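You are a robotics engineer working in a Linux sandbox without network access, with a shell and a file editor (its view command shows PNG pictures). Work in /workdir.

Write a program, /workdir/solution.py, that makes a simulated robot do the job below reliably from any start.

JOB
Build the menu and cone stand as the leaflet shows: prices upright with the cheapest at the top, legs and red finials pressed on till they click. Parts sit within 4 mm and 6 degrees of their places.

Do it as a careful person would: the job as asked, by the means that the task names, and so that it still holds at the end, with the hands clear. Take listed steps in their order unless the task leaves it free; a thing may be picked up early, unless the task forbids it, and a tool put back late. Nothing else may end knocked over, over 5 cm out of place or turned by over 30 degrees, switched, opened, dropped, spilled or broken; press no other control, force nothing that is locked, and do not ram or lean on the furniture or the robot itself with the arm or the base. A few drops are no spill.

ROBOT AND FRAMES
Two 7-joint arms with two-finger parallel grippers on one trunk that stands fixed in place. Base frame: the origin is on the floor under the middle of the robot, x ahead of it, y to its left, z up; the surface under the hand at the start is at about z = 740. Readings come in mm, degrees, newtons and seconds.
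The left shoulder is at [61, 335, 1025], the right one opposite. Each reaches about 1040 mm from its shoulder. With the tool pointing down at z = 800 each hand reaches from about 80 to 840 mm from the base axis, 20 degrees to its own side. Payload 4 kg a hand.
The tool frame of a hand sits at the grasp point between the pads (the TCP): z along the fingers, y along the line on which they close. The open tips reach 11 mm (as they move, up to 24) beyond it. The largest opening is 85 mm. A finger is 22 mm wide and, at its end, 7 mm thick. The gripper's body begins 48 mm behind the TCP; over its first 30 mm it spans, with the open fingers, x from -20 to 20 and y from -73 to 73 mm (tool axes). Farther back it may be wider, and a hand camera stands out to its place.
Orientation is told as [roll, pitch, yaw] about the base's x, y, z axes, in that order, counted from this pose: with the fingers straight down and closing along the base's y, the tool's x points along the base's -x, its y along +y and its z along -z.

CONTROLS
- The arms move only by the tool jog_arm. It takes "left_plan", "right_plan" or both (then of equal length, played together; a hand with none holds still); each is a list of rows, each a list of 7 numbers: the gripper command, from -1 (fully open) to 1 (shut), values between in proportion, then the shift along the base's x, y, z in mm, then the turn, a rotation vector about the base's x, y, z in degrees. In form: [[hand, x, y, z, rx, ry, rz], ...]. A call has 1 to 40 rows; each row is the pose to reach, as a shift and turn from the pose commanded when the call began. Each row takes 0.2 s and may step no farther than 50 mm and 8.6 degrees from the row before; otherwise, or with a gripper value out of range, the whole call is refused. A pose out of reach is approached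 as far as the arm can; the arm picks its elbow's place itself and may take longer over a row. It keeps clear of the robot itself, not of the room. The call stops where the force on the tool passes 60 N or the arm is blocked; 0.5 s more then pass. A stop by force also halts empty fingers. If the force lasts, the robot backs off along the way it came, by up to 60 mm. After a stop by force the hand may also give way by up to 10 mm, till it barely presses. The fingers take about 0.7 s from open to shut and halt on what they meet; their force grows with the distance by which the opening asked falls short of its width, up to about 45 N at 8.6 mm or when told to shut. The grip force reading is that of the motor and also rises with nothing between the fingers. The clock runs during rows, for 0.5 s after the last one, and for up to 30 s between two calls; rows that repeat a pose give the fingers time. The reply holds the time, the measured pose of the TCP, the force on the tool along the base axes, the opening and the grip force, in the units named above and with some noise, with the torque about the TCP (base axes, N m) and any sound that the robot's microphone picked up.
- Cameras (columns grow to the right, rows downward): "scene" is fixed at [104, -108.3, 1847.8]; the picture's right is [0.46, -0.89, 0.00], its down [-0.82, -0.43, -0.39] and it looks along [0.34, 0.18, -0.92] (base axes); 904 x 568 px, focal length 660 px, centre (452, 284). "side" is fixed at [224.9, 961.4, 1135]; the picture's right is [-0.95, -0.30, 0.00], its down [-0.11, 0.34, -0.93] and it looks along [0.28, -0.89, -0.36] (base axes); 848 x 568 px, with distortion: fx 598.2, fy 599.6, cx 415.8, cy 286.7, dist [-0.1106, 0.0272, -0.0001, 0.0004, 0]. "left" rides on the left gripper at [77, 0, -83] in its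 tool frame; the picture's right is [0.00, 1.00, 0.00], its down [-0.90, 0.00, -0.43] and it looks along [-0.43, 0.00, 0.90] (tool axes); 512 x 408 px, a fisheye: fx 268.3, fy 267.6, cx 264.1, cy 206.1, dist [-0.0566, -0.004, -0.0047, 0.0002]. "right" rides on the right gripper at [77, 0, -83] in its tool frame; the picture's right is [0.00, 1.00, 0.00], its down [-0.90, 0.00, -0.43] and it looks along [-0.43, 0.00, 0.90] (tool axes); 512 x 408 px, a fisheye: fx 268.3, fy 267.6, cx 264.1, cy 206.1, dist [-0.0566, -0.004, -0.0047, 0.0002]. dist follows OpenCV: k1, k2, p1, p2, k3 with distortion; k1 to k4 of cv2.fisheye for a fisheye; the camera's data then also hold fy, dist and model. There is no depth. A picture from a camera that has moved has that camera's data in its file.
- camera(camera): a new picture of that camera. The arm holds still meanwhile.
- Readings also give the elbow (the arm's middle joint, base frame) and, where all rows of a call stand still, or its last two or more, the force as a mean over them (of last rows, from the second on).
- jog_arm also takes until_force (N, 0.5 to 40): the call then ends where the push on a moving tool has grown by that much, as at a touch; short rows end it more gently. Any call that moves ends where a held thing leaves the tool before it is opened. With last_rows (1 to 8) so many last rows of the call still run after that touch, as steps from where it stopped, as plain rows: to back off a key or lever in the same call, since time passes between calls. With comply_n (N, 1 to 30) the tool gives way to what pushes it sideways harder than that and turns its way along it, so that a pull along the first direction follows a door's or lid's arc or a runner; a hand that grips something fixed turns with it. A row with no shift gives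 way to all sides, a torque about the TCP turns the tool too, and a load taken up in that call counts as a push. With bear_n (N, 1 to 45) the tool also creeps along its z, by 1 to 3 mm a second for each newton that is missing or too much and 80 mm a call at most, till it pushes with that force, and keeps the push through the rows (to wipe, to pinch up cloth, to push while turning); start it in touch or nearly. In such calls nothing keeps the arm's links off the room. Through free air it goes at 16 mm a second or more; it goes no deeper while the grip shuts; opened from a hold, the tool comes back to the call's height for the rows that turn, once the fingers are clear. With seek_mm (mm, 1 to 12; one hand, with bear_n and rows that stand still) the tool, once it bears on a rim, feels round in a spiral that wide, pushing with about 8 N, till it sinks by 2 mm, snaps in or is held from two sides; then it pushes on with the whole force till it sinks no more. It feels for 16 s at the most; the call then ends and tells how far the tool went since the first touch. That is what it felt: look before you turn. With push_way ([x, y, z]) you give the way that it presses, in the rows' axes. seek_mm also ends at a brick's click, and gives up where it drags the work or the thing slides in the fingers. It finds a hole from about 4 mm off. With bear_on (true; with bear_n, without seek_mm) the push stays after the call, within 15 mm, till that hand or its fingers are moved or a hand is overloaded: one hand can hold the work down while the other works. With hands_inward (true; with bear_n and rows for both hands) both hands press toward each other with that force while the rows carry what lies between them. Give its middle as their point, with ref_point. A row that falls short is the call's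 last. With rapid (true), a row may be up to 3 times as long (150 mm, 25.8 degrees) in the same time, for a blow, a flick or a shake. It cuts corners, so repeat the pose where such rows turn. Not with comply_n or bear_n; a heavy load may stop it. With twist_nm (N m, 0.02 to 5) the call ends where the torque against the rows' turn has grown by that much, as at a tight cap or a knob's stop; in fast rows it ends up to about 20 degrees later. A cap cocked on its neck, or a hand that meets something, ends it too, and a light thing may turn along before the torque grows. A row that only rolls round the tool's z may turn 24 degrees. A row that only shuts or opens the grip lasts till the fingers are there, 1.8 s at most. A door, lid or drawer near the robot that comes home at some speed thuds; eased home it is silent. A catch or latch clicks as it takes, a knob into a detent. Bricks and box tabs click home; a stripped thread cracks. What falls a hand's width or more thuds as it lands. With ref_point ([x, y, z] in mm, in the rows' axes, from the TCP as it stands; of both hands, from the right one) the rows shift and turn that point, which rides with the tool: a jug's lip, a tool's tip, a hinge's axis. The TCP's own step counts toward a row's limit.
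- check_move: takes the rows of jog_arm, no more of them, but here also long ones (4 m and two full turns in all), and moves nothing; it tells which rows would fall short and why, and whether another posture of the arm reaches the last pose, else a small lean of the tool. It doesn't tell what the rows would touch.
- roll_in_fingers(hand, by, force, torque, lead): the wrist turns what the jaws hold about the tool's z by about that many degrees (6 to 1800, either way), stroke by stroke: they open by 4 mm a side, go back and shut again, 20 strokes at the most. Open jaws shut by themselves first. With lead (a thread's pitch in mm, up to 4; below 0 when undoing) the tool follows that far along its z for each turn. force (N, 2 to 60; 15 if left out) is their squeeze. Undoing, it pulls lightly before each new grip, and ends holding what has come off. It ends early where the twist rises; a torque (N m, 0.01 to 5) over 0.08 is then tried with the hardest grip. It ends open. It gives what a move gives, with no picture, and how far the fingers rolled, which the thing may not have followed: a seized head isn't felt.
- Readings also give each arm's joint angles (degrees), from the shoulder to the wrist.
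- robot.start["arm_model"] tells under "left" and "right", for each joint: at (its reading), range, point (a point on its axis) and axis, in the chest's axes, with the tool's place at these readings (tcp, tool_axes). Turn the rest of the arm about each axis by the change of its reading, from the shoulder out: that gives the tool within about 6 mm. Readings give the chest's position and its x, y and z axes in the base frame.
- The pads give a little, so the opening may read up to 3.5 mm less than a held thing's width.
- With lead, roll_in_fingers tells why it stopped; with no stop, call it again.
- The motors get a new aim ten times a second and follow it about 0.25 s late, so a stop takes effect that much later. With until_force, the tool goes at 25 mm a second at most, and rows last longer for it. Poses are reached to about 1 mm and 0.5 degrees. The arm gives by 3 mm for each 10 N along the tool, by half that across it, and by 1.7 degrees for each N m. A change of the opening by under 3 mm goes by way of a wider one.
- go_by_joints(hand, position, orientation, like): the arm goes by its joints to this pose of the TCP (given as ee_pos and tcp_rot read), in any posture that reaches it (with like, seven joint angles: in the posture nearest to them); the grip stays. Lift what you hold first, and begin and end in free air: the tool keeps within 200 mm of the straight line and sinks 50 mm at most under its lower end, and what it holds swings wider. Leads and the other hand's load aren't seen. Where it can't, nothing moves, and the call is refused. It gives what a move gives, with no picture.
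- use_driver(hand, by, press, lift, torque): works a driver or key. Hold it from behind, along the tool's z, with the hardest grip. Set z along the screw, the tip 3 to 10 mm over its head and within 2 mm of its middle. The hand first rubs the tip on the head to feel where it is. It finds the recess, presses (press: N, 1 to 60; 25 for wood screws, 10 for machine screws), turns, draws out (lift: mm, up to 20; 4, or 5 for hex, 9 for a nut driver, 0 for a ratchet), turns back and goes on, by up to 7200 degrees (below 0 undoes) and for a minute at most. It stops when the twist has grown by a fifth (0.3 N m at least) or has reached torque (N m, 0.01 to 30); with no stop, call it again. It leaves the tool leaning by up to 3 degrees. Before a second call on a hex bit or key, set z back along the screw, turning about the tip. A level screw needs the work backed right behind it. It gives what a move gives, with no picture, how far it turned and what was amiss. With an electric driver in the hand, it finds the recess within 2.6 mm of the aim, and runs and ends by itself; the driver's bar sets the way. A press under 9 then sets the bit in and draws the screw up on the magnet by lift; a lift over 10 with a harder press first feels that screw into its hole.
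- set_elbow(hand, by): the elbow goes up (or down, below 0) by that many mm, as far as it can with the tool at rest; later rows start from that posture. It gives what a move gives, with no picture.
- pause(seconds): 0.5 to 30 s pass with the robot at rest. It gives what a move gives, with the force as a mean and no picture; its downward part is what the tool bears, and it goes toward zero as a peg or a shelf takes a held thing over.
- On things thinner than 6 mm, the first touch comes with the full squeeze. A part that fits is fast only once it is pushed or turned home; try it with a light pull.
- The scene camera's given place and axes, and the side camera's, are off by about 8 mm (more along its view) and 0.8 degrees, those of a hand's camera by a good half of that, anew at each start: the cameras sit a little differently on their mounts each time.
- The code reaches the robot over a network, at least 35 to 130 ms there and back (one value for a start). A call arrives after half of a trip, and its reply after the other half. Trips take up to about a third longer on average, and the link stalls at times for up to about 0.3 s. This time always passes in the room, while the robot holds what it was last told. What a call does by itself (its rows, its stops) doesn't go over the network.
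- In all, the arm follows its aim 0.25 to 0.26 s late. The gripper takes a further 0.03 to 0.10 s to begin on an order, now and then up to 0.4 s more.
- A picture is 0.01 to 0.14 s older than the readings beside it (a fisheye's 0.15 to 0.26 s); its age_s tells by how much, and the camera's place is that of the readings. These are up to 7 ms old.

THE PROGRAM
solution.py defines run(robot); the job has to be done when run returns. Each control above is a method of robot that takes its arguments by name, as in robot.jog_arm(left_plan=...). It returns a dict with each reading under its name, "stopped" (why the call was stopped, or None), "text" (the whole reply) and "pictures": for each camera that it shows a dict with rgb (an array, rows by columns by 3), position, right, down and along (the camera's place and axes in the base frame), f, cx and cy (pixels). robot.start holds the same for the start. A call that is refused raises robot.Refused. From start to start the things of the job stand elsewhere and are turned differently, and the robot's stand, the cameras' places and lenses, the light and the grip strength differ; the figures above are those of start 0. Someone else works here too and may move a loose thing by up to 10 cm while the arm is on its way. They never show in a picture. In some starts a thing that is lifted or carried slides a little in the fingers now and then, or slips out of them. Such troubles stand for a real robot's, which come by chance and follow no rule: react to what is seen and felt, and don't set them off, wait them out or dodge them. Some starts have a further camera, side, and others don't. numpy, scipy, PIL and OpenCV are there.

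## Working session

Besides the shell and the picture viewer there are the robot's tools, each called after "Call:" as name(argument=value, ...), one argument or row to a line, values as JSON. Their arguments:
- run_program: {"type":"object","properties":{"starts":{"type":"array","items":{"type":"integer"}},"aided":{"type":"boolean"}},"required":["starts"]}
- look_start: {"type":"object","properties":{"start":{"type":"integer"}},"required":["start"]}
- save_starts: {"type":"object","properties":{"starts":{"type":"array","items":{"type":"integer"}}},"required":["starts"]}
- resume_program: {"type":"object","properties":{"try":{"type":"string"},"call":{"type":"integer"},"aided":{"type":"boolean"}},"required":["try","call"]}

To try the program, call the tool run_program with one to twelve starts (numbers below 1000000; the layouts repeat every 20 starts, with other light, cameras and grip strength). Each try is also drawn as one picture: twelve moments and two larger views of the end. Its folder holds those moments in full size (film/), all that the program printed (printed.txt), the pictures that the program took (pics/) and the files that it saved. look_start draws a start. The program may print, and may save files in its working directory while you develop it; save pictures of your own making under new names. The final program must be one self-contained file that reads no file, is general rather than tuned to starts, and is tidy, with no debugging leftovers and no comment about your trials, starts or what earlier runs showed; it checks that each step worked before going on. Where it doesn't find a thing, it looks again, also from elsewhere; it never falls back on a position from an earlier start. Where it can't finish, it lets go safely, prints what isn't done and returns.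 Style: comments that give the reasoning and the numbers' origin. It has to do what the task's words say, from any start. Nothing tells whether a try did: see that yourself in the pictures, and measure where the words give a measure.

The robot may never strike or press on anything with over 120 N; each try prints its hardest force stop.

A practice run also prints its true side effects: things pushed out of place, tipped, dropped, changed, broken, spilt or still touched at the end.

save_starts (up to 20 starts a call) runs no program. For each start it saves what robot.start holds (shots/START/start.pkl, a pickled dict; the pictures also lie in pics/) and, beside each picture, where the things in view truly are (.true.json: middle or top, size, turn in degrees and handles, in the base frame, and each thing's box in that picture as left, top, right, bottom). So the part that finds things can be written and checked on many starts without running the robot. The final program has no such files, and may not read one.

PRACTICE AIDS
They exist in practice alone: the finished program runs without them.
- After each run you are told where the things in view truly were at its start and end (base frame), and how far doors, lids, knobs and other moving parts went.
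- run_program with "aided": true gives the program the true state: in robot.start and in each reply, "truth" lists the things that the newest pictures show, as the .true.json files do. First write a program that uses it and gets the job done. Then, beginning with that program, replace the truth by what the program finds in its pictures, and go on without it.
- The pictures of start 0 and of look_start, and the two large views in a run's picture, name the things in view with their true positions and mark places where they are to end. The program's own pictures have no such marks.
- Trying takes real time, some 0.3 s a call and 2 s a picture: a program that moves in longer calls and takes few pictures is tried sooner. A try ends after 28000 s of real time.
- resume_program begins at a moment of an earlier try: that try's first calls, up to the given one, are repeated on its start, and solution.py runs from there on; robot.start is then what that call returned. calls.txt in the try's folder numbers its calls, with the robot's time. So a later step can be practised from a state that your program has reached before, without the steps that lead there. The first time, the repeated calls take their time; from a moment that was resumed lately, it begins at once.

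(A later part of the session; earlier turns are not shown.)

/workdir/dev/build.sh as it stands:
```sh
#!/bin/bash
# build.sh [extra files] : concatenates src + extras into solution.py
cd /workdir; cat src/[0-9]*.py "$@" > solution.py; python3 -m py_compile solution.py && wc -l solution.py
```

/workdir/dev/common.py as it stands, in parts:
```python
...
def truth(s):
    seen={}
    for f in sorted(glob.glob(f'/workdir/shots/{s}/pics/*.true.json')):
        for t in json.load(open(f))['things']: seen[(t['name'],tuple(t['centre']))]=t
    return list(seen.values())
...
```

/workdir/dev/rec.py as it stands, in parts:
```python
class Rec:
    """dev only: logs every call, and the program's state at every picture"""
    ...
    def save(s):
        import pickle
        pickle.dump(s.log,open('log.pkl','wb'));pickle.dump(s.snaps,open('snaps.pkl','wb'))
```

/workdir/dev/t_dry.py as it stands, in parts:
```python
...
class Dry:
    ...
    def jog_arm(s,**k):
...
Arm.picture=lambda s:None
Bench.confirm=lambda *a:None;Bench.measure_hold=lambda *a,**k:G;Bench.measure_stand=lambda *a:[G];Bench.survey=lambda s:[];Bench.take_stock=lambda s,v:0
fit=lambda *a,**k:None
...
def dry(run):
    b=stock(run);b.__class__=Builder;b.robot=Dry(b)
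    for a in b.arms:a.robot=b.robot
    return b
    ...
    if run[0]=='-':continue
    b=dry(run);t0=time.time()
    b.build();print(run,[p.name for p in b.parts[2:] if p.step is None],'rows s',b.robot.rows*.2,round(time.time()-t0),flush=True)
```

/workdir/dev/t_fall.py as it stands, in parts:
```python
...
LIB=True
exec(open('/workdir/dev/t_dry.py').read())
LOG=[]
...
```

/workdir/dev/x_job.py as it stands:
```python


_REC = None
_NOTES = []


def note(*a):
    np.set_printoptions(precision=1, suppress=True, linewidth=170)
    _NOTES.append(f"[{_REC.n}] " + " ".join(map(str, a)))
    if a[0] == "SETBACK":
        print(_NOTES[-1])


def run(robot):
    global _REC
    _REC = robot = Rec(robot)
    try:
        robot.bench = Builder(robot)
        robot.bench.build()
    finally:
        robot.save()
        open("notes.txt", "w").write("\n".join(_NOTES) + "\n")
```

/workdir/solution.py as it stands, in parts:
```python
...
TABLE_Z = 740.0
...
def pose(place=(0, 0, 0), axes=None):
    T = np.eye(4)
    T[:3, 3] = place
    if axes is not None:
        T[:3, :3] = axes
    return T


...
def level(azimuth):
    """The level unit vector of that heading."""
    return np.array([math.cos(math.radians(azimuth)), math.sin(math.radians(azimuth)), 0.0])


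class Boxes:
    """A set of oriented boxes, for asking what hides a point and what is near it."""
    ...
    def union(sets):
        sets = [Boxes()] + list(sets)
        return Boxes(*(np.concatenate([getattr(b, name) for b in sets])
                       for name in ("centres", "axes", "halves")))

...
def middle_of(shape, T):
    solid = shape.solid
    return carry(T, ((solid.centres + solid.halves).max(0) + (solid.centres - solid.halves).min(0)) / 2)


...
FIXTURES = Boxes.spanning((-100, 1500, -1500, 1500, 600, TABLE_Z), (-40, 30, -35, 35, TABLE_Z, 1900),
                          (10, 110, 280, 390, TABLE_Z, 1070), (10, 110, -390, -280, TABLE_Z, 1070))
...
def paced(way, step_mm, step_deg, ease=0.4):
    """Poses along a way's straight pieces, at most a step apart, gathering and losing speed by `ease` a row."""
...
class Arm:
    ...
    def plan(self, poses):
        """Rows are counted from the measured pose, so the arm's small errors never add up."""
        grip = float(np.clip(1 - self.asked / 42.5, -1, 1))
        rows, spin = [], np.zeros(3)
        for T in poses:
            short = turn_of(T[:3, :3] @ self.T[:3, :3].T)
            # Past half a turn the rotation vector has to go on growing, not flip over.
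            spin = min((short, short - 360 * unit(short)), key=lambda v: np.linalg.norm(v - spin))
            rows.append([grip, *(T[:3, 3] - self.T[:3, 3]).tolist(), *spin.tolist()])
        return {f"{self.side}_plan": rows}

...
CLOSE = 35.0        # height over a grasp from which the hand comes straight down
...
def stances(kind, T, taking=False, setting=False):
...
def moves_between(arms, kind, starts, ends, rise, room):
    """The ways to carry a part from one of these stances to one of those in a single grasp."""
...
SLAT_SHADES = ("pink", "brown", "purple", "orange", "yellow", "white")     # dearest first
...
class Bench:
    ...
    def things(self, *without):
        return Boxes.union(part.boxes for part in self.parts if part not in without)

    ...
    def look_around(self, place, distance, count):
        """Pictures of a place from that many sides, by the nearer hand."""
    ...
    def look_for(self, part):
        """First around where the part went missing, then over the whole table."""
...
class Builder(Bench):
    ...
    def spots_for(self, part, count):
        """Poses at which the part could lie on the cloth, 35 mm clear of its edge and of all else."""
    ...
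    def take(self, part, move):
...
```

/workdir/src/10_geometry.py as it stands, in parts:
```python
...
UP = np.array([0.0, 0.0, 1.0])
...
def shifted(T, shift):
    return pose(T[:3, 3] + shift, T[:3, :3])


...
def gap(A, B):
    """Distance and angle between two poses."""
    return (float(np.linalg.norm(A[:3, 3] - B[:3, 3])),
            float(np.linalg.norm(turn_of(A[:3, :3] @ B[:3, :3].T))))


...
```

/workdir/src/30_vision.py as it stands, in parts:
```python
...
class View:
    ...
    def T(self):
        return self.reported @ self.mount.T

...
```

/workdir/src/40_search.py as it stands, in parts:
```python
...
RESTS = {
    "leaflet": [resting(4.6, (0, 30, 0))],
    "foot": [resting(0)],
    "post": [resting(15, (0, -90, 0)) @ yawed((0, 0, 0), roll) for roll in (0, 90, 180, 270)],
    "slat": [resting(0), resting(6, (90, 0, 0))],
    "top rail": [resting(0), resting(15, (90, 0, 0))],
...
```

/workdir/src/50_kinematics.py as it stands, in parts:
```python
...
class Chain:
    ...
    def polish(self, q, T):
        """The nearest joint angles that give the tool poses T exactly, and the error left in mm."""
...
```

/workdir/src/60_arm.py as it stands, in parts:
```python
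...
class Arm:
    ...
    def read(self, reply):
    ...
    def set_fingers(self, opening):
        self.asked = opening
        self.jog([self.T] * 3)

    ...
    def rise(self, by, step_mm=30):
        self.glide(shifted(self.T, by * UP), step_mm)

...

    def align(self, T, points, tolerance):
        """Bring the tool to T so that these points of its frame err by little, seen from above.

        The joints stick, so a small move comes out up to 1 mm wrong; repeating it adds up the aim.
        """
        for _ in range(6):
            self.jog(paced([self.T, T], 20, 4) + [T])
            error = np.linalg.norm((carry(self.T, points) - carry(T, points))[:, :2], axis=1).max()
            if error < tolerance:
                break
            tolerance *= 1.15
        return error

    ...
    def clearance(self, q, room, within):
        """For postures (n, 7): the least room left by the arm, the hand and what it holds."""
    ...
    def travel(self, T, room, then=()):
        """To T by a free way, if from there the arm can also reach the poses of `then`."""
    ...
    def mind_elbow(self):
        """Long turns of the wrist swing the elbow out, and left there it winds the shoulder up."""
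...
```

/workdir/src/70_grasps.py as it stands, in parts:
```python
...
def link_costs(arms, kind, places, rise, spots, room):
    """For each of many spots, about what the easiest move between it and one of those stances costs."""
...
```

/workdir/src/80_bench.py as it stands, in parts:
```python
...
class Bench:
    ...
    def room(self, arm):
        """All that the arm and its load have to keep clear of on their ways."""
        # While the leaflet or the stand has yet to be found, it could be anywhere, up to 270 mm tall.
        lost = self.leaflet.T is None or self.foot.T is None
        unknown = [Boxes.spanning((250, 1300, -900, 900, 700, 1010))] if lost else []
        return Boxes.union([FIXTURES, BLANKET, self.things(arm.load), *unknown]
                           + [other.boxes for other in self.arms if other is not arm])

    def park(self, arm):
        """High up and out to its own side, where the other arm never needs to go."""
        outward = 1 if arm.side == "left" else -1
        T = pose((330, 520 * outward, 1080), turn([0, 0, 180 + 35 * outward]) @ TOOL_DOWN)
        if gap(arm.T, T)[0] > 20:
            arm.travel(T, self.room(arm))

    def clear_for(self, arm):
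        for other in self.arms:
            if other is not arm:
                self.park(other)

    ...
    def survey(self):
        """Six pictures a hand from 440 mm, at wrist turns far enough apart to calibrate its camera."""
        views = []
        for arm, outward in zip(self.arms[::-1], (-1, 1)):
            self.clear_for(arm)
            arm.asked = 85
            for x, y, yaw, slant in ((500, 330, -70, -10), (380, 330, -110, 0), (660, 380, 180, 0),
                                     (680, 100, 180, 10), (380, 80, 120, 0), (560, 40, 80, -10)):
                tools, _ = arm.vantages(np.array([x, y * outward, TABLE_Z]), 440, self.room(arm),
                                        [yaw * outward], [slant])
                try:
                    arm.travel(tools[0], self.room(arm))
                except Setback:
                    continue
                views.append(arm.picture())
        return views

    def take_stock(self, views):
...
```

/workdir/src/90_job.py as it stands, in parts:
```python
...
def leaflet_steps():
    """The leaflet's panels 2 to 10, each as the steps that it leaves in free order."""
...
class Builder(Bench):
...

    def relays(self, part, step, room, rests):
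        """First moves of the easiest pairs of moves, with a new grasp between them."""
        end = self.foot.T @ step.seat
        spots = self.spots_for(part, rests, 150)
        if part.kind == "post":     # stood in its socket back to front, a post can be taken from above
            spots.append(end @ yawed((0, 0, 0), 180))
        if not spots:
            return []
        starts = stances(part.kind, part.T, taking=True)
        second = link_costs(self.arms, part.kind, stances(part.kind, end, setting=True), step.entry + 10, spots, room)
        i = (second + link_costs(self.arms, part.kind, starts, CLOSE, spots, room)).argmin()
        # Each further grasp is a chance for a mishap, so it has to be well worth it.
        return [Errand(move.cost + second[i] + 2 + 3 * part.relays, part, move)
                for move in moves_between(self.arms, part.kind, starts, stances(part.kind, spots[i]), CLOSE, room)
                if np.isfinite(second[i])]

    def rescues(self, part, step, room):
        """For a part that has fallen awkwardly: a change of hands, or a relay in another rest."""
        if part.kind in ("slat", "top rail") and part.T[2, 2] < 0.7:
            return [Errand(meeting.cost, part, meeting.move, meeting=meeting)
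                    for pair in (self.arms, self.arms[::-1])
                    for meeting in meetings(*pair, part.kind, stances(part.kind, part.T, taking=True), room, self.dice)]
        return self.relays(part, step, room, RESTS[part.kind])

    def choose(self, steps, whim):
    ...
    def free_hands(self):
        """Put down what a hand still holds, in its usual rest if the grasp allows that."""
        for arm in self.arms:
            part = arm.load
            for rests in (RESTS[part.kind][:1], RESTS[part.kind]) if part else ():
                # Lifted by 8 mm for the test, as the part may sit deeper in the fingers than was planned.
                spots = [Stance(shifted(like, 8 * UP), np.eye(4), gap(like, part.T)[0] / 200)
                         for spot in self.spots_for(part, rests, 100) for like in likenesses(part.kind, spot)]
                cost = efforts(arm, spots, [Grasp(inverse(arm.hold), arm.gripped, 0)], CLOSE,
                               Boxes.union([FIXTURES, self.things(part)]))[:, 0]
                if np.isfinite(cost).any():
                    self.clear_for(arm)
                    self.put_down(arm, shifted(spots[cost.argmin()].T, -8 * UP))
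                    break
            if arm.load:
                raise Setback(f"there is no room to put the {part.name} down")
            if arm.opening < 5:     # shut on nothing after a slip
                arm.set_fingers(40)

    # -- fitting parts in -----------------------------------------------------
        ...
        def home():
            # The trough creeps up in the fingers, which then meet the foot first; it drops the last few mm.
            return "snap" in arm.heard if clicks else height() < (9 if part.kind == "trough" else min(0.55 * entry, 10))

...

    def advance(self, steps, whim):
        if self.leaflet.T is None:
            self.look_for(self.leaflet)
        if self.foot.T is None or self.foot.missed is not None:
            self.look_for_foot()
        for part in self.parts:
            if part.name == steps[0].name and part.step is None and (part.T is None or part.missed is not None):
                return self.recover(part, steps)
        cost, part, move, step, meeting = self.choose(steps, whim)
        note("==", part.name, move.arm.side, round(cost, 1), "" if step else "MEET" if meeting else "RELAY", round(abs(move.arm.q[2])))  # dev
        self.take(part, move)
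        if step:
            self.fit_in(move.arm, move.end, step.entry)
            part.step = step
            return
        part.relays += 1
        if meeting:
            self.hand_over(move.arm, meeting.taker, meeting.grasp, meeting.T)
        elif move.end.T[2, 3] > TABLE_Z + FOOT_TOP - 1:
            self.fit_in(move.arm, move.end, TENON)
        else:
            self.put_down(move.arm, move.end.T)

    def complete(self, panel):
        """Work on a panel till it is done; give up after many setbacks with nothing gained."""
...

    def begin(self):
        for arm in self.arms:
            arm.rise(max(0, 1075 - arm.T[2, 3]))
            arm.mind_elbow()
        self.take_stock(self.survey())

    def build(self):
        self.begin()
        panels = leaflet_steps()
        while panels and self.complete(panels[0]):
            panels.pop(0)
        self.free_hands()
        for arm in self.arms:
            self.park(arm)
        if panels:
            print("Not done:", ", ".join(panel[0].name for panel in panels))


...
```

View /workdir/dev/t.png

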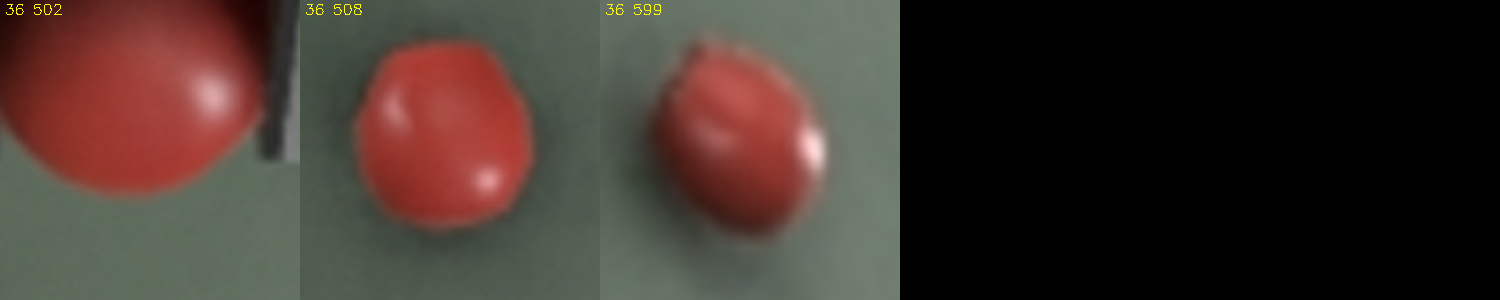

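```bash
cd /workdir; export OMP_NUM_THREADS=1 OPENBLAS_NUM_THREADS=1
python3 - <<'E'
import re
def sub(f,a,b):
    s=open(f).read();assert s.count(a)==1,(f,a,s.count(a));open(f,'w').write(s.replace(a,b))
sub('src/60_arm.py','''    def align(self, T, points, tolerance):''','''    def get_clear(self, room):
        """Straight up, as far as it takes to have room to travel."""
        rises = np.arange(0, 301, 20)
        q, errors = self.chain.polish(np.tile(self.q, (len(rises), 1)),
                                      np.array([shifted(self.T, by * UP) for by in rises]))
        by = rises[np.where(errors < 2, self.clearance(q, room, 12), -np.inf).argmax()]
        if by:
            self.rise(by, 20)

    def align(self, T, points, tolerance):''')
sub('src/90_job.py','''        for arm in self.arms:
            part = arm.load
            for rests in''','''        for arm in self.arms:
            if arm.load is None and arm.opening < 5:        # shut on nothing after a slip
                arm.set_fingers(20)
            arm.get_clear(self.room(arm))
            part = arm.load
            for rests in''')
sub('src/90_job.py','''            if arm.opening < 5:     # shut on nothing after a slip
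                arm.set_fingers(40)
''','')
sub('src/90_job.py','''    def relays(self, part, step, room, rests):
        """First moves of the easiest pairs of moves, with a new grasp between them."""''','''    def relays(self, part, step, room, rests, dead_end=np.inf):
        """First moves of the easiest pairs of moves, with a new grasp between them.

        `dead_end` is the cost put on a spot from which no second move leads home.
        """''')
sub('src/90_job.py','''        i = (second + link_costs(''','''        second = np.minimum(second, dead_end)
        i = (second + link_costs(''')
sub('src/90_job.py','''        return self.relays(part, step, room, RESTS[part.kind])
''','''        return self.relays(part, step, room, RESTS[part.kind], 30)
''')
sub('src/90_job.py','''    def advance(self, steps, whim):
        if self.leaflet''','''    def advance(self, steps, whim):
        if self.table is None:
            return self.take_stock(self.survey())
        if self.leaflet''')
sub('src/90_job.py','''    def begin(self):
        for arm in self.arms:
            arm.rise(max(0, 1075 - arm.T[2, 3]))
            arm.mind_elbow()
        self.take_stock(self.survey())

    def build(self):
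        self.begin()
        panels = leaflet_steps()
        while panels and self.complete(panels[0]):
            panels.pop(0)
        self.free_hands()
        for arm in self.arms:
            self.park(arm)
        if panels:
            print("Not done:", ", ".join(panel[0].name for panel in panels))
''','''    def retire(self):
        """Hands empty and away from the stand; returns whether that worked."""
        for _ in range(3):
            try:
                self.free_hands()
                for arm in self.arms:
                    self.park(arm)
                return True
            except Setback:
                continue
        return False

    def build(self):
        panels = leaflet_steps()
        while panels and self.complete(panels[0]):
            panels.pop(0)
        undone = [step.name for panel in panels for step in panel if all(part.step is not step for part in self.parts)]
        if not self.retire():
            undone.append("parking the hands")
        print("Not done: " + ", ".join(undone) if undone else "The stand is built.")
''')
sub('src/80_bench.py','''            self.clear_for(arm)
            arm.asked = 85
            for x, y, yaw''','''            self.clear_for(arm)
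            arm.mind_elbow()
            arm.asked = 85
            for x, y, yaw''')
sub('src/80_bench.py','''        if gap(arm.T, T)[0] > 20:
''','''        if gap(arm.T, T)[0] > 20:
            arm.mind_elbow()
''')
s=open('dev/t_dry.py').read()
s=s.replace("Bench.survey=lambda s:[];Bench.take_stock=lambda s,v:0","Bench.take_stock=lambda s,v:setattr(s,'table',s._table)")
s=s.replace("b=dry(run);t0=time.time()\n","b=dry(run);t0=time.time();b._table,b.table=b.table,None\n")
open('dev/t_dry.py','w').write(s)
E
python3 - <<'E'
import pickle,numpy as np
for s in range(20):
    d=pickle.load(open(f'/workdir/shots/{s}/start.pkl','rb'));print(s,d['left_ee_pos'],d['right_ee_pos'],d['left_tcp_rot'],end=' | ' if s%2==0 else '\n')
E
(python3 dev/t_dry.py 005_start0 2>&1 | tail -20) &
(K=post python3 dev/t_fall.py 005_start0 2>&1 | tail -20); wait
```

```text
0 [465.3, 402.0, 1039.5] [532.3, -108.5, 1022.9] [0.0, 0.0, 0.0] | 1 [437.0, 143.1, 1088.2] [463.3, -284.5, 1085.8] [0.0, 0.0, 0.0]
2 [494.7, 225.3, 1007.4] [427.6, -169.4, 1083.7] [0.0, 0.0, 0.1] | 3 [523.3, 345.5, 1011.9] [534.5, -95.8, 1001.8] [0.0, -0.1, 0.0]
4 [463.6, 283.5, 1014.6] [525.4, -137.6, 1002.0] [0.0, 0.0, 0.1] | 5 [475.5, 262.5, 1052.1] [504.1, -203.1, 1051.6] [0.0, 0.0, 0.0]
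6 [398.8, 228.7, 1095.4] [514.0, -176.7, 1031.1] [0.0, 0.0, 0.0] | 7 [511.8, 182.8, 990.8] [494.2, -226.6, 1057.7] [0.0, 0.0, 0.0]
8 [460.0, 289.5, 1068.0] [454.1, -71.9, 1061.0] [0.0, -0.1, 0.1] | 9 [500.5, 211.7, 1056.0] [526.6, -133.8, 1019.7] [0.0, 0.0, 0.1]
10 [482.6, 249.9, 1058.3] [453.3, -76.6, 1068.0] [0.0, 0.0, 0.0] | 11 [480.1, 254.5, 1027.8] [442.6, -124.0, 1092.6] [0.0, 0.0, 0.0]
12 [469.9, 273.0, 1074.2] [515.7, -170.9, 1021.7] [0.0, 0.0, 0.1] | 13 [441.1, 129.6, 1084.9] [493.3, -309.6, 1012.8] [0.0, 0.0, 0.0]
14 [461.9, 286.6, 1053.4] [458.2, -38.7, 992.2] [0.0, -0.1, 0.0] | 15 [428.8, 166.3, 1085.7] [450.7, -304.1, 1062.9] [0.0, 0.0, 0.0]
16 [493.3, 228.0, 1035.5] [434.7, -150.5, 1052.1] [0.0, 0.0, 0.0] | 17 [459.8, 290.3, 1018.9] [453.5, -75.6, 1023.8] [0.0, -0.1, 0.1]
18 [408.7, 210.9, 1081.8] [482.0, -251.4, 1018.2] [0.0, 0.0, 0.0] | 19 [503.9, 203.4, 991.1] [507.0, -195.5, 1028.7] [0.0, 0.0, 0.0]
start0 post [ 0. -1.  0.] [ 591. -479.] True 8  right 5.3  0
start0 post [ 0. -1.  0.] [ 693. -421.] True 14  right 4.1 RELAY 0| right 0.0  0
start0 post [-1. -0.  0.] [ 591. -479.] True 8  right 7.4 RELAY 0| left 0.1  0
start0 post [-1. -0.  0.] [ 693. -421.] True 42  right 34.0 RELAY 0| right 37.0 RELAY 0| right 40.0 RELAY 0| right 11.1 RELAY 0| left 0.2  0
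The stand is built.
005_start0 [] rows s 650.4000000000001 105
```

```bash
cd /workdir; export OMP_NUM_THREADS=1 OPENBLAS_NUM_THREADS=1
python3 - <<'E'
import pickle,numpy as np
for s in (21,22,36):
    d=pickle.load(open(f'/workdir/runs/009_start{s}/log.pkl','rb'))[0][2];print(s,d['left_ee_pos'],d['right_ee_pos'])
E
cat > dev/x_drop.py <<'E'


_LAY = [(465, 402), (437, 143), (495, 225), (523, 346), (464, 284), (476, 263), (399, 229), (512, 183), (460, 290), (501, 212),
        (483, 250), (480, 255), (470, 273), (441, 130), (462, 287), (429, 166), (493, 228), (460, 290), (409, 211), (504, 203)]
_PLAN = {2: "post pink top leg cone", 4: "brown white finial trough", 5: "post purple leg cone_rail", 6: "orange top trough cone",
         7: "post yellow leg cone", 10: "pink top cone_rail finial", 11: "post brown trough leg", 15: "purple top leg cone_rail"}
_PENDING = []
_ARMED = {}
_DICE = None
_follow = Arm.follow
_grip = Builder.grip


def _match(part):
    for w in _PENDING:
        if w.replace("_", " ") == part.name or w in ("top",) + SLAT_SHADES and part.name.startswith(w):
            return w


def grip(self, arm, part, grasp):
    ok = _grip(self, arm, part, grasp)
    w = _match(part)
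    if ok and w:
        _PENDING.remove(w)
        _ARMED[arm.side] = int(_DICE.random() < 0.6)
    return ok


def drop(self, rows):
    plan = self.plan(rows)
    for r in plan[f"{self.side}_plan"][-3:]:
        r[0] = -1.0
    note("DROP", self.load.name, rows[-3][:3, 3] if len(rows) > 2 else rows[0][:3, 3])
    self.robot.jog_arm(**plan)
    self.read(self.robot.jog_arm(**{f"{self.side}_plan": [[1, 0, 0, 0, 0, 0, 0]] * 4}))


def follow(self, rows):
    if self.load and self.side in _ARMED:
        if _ARMED[self.side] == 0:
            del _ARMED[self.side]
            drop(self, rows[:min(40, int(_DICE.integers(2, len(rows) + 1)) + 2)])
        else:
            _ARMED[self.side] -= 1
    return _follow(self, rows)


Builder.grip, Arm.follow = grip, follow


def finial_study(b, rounds):
    for k in range(rounds):
        part = b.parts[-1 - k % 2]
        try:
            b.free_hands()
            if part.T is not None:
                part.T = pose(middle_of(part.shape, part.T) * [1, 1, 0] + TABLE_Z * UP)
                room = Boxes.union([FIXTURES, b.things(part)])
                spots = b.spots_for(part, RESTS["finial"][:1], 30)
                spot = min(spots, key=lambda T: np.linalg.norm(T[:2, 3] - [480, 0]))
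                st = stances("finial", part.T)
                move = min(moves_between(b.arms, "finial", st, stances("finial", spot), CLOSE, room), key=lambda m: m.cost)
                b.take(part, move)
                arm = move.arm
                T = shifted(move.end.T @ move.grasp.tool, (100 + 50 * _DICE.integers(0, 4)) * UP)
                arm.travel(T, b.room(arm))
                drop(arm, paced([arm.T, shifted(arm.T, 90 * level(_DICE.random() * 360))], 30, 6))
        except Setback as e:
            note("SETBACK", e)
        try:
            b.free_hands()
            b.look_for(part)
            for slants, d in (((-50, -35, 0, 35, 50), 150),):
                note("STUDY", middle_of(part.shape, part.T))
                b.look_around(middle_of(part.shape, part.T), d, 6, slants)
                note("STUDIED")
        except Setback as e:
            note("SETBACK", e)


def run(robot):
    global _REC, _DICE
    _REC = robot = Rec(robot)
    p = np.array(robot.start["left_ee_pos"][:2])
    lay = int(np.linalg.norm(np.array(_LAY) - p, axis=1).argmin())
    _DICE = np.random.default_rng(lay + 100)
    print("layout", lay)
    try:
        b = robot.bench = Builder(robot)
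        if lay in _PLAN:
            _PENDING.extend(_PLAN[lay].split())
            failed = [panel[0].name for panel in leaflet_steps() if not b.complete(panel)]
            print(b.retire(), failed)
        else:
            b.free_hands()
            b.take_stock(b.survey())
            finial_study(b, 7)
    finally:
        robot.save()
        open("notes.txt", "w").write("\n".join(_NOTES) + "\n")
E
sed -i 's/    if a\[0\] == "SETBACK":/    if a[0] == "SETBACK" and "slipped" not in str(a[1]):/' dev/x_job.py
dev/build.sh dev/rec.py dev/x_job.py dev/x_drop.py; python3 -m pyflakes solution.py 2>&1 | head
```

```text
21 [452.5, 82.1, 1044.0] [558.2, -351.5, 994.4]
22 [472.7, 267.9, 1059.9] [505.6, -198.9, 1048.4]
36 [438.9, 137.4, 1043.6] [501.3, -210.7, 1059.4]
2310 solution.py
python3.13: No module named pyflakes
```

```bash
cd /workdir; export OMP_NUM_THREADS=1 OPENBLAS_NUM_THREADS=1
python3 - <<'E'
exec(open('/workdir/dev/common.py').read())
def key(tr): return [next((t['centre'][:2]+[t['yaw']] for t in tr if n in t['name']),None) for n in ('foot','pink')]
for s in range(20): print(s,key(truth(s)))
for s in (21,22,36):
    d=pickle.load(open(f'/workdir/runs/009_start{s}/log.pkl','rb'))[0][2];print(s,key(d['truth']))
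E
```

```text
0 [[524.0, 24.0, -95.0], [533.0, 408.0, -99.0]]
1 [[641.0, -187.0, -91.0], [640.0, 188.0, -88.0]]
2 [[645.0, -74.0, 87.0], [621.0, 267.0, -88.0]]
3 [[513.0, -9.0, -93.0], [559.0, 346.0, -90.0]]
4 [[544.0, -66.0, -81.0], [527.0, 277.0, -89.0]]
5 [[562.0, -102.0, -88.0], [542.0, 300.0, -78.0]]
6 [[481.0, -37.0, -94.0], [495.0, 319.0, -89.0]]
7 [[544.0, -154.0, 5.0], [600.0, 254.0, 87.0]]
8 [[717.0, -23.0, -14.0], [648.0, 354.0, -86.0]]
9 [[542.0, -74.0, -78.0], [634.0, 278.0, 101.0]]
10 [[511.0, -15.0, -92.0], [564.0, 252.0, -87.0]]
11 [[520.0, -75.0, -90.0], [638.0, 271.0, -101.0]]
12 [[477.0, -83.0, -91.0], [465.0, 388.0, 78.0]]
13 [[634.0, -170.0, -92.0], [640.0, 181.0, 71.0]]
14 [[538.0, 0.0, -99.0], [546.0, 396.0, -84.0]]
15 [[503.0, -190.0, -88.0], [471.0, 203.0, -89.0]]
16 [[672.0, -118.0, -83.0], [677.0, 210.0, -90.0]]
17 [[512.0, -23.0, -91.0], [489.0, 337.0, -88.0]]
18 [[575.0, -118.0, -85.0], [584.0, 242.0, -91.0]]
19 [[685.0, -174.0, -167.0], [579.0, 252.0, -88.0]]
21 [[641.0, -187.0, -91.0], [640.0, 188.0, -88.0]]
22 [[645.0, -74.0, 87.0], [621.0, 266.0, -88.0]]
36 [[672.0, -118.0, -83.0], [677.0, 210.0, -90.0]]
```

```bash
cd /workdir; export OMP_NUM_THREADS=1 OPENBLAS_NUM_THREADS=1
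python3 - <<'E'
import re
s=open('dev/x_drop.py').read()
s=re.sub(r"_LAY = \[.*?\)\]\n","_LAY = [(524,24),(641,-187),(645,-74),(513,-9),(544,-66),(562,-102),(481,-37),(544,-154),(717,-23),(542,-74),(511,-15),(520,-75),(477,-83),(634,-170),(538,0),(503,-190),(672,-118),(512,-23),(575,-118),(685,-174)]\n",s,1,flags=re.S)
s=s.replace('p = np.array(robot.start["left_ee_pos"][:2])','p = np.array(next((t["centre"][:2] for t in robot.start["truth"] if "foot" in t["name"]), (524, 24)))')
open('dev/x_drop.py','w').write(s)
E
dev/build.sh dev/rec.py dev/x_job.py dev/x_drop.py
```

```text
2309 solution.py
<stdin>:3: DeprecationWarning: 'count' is passed as positional argument
```

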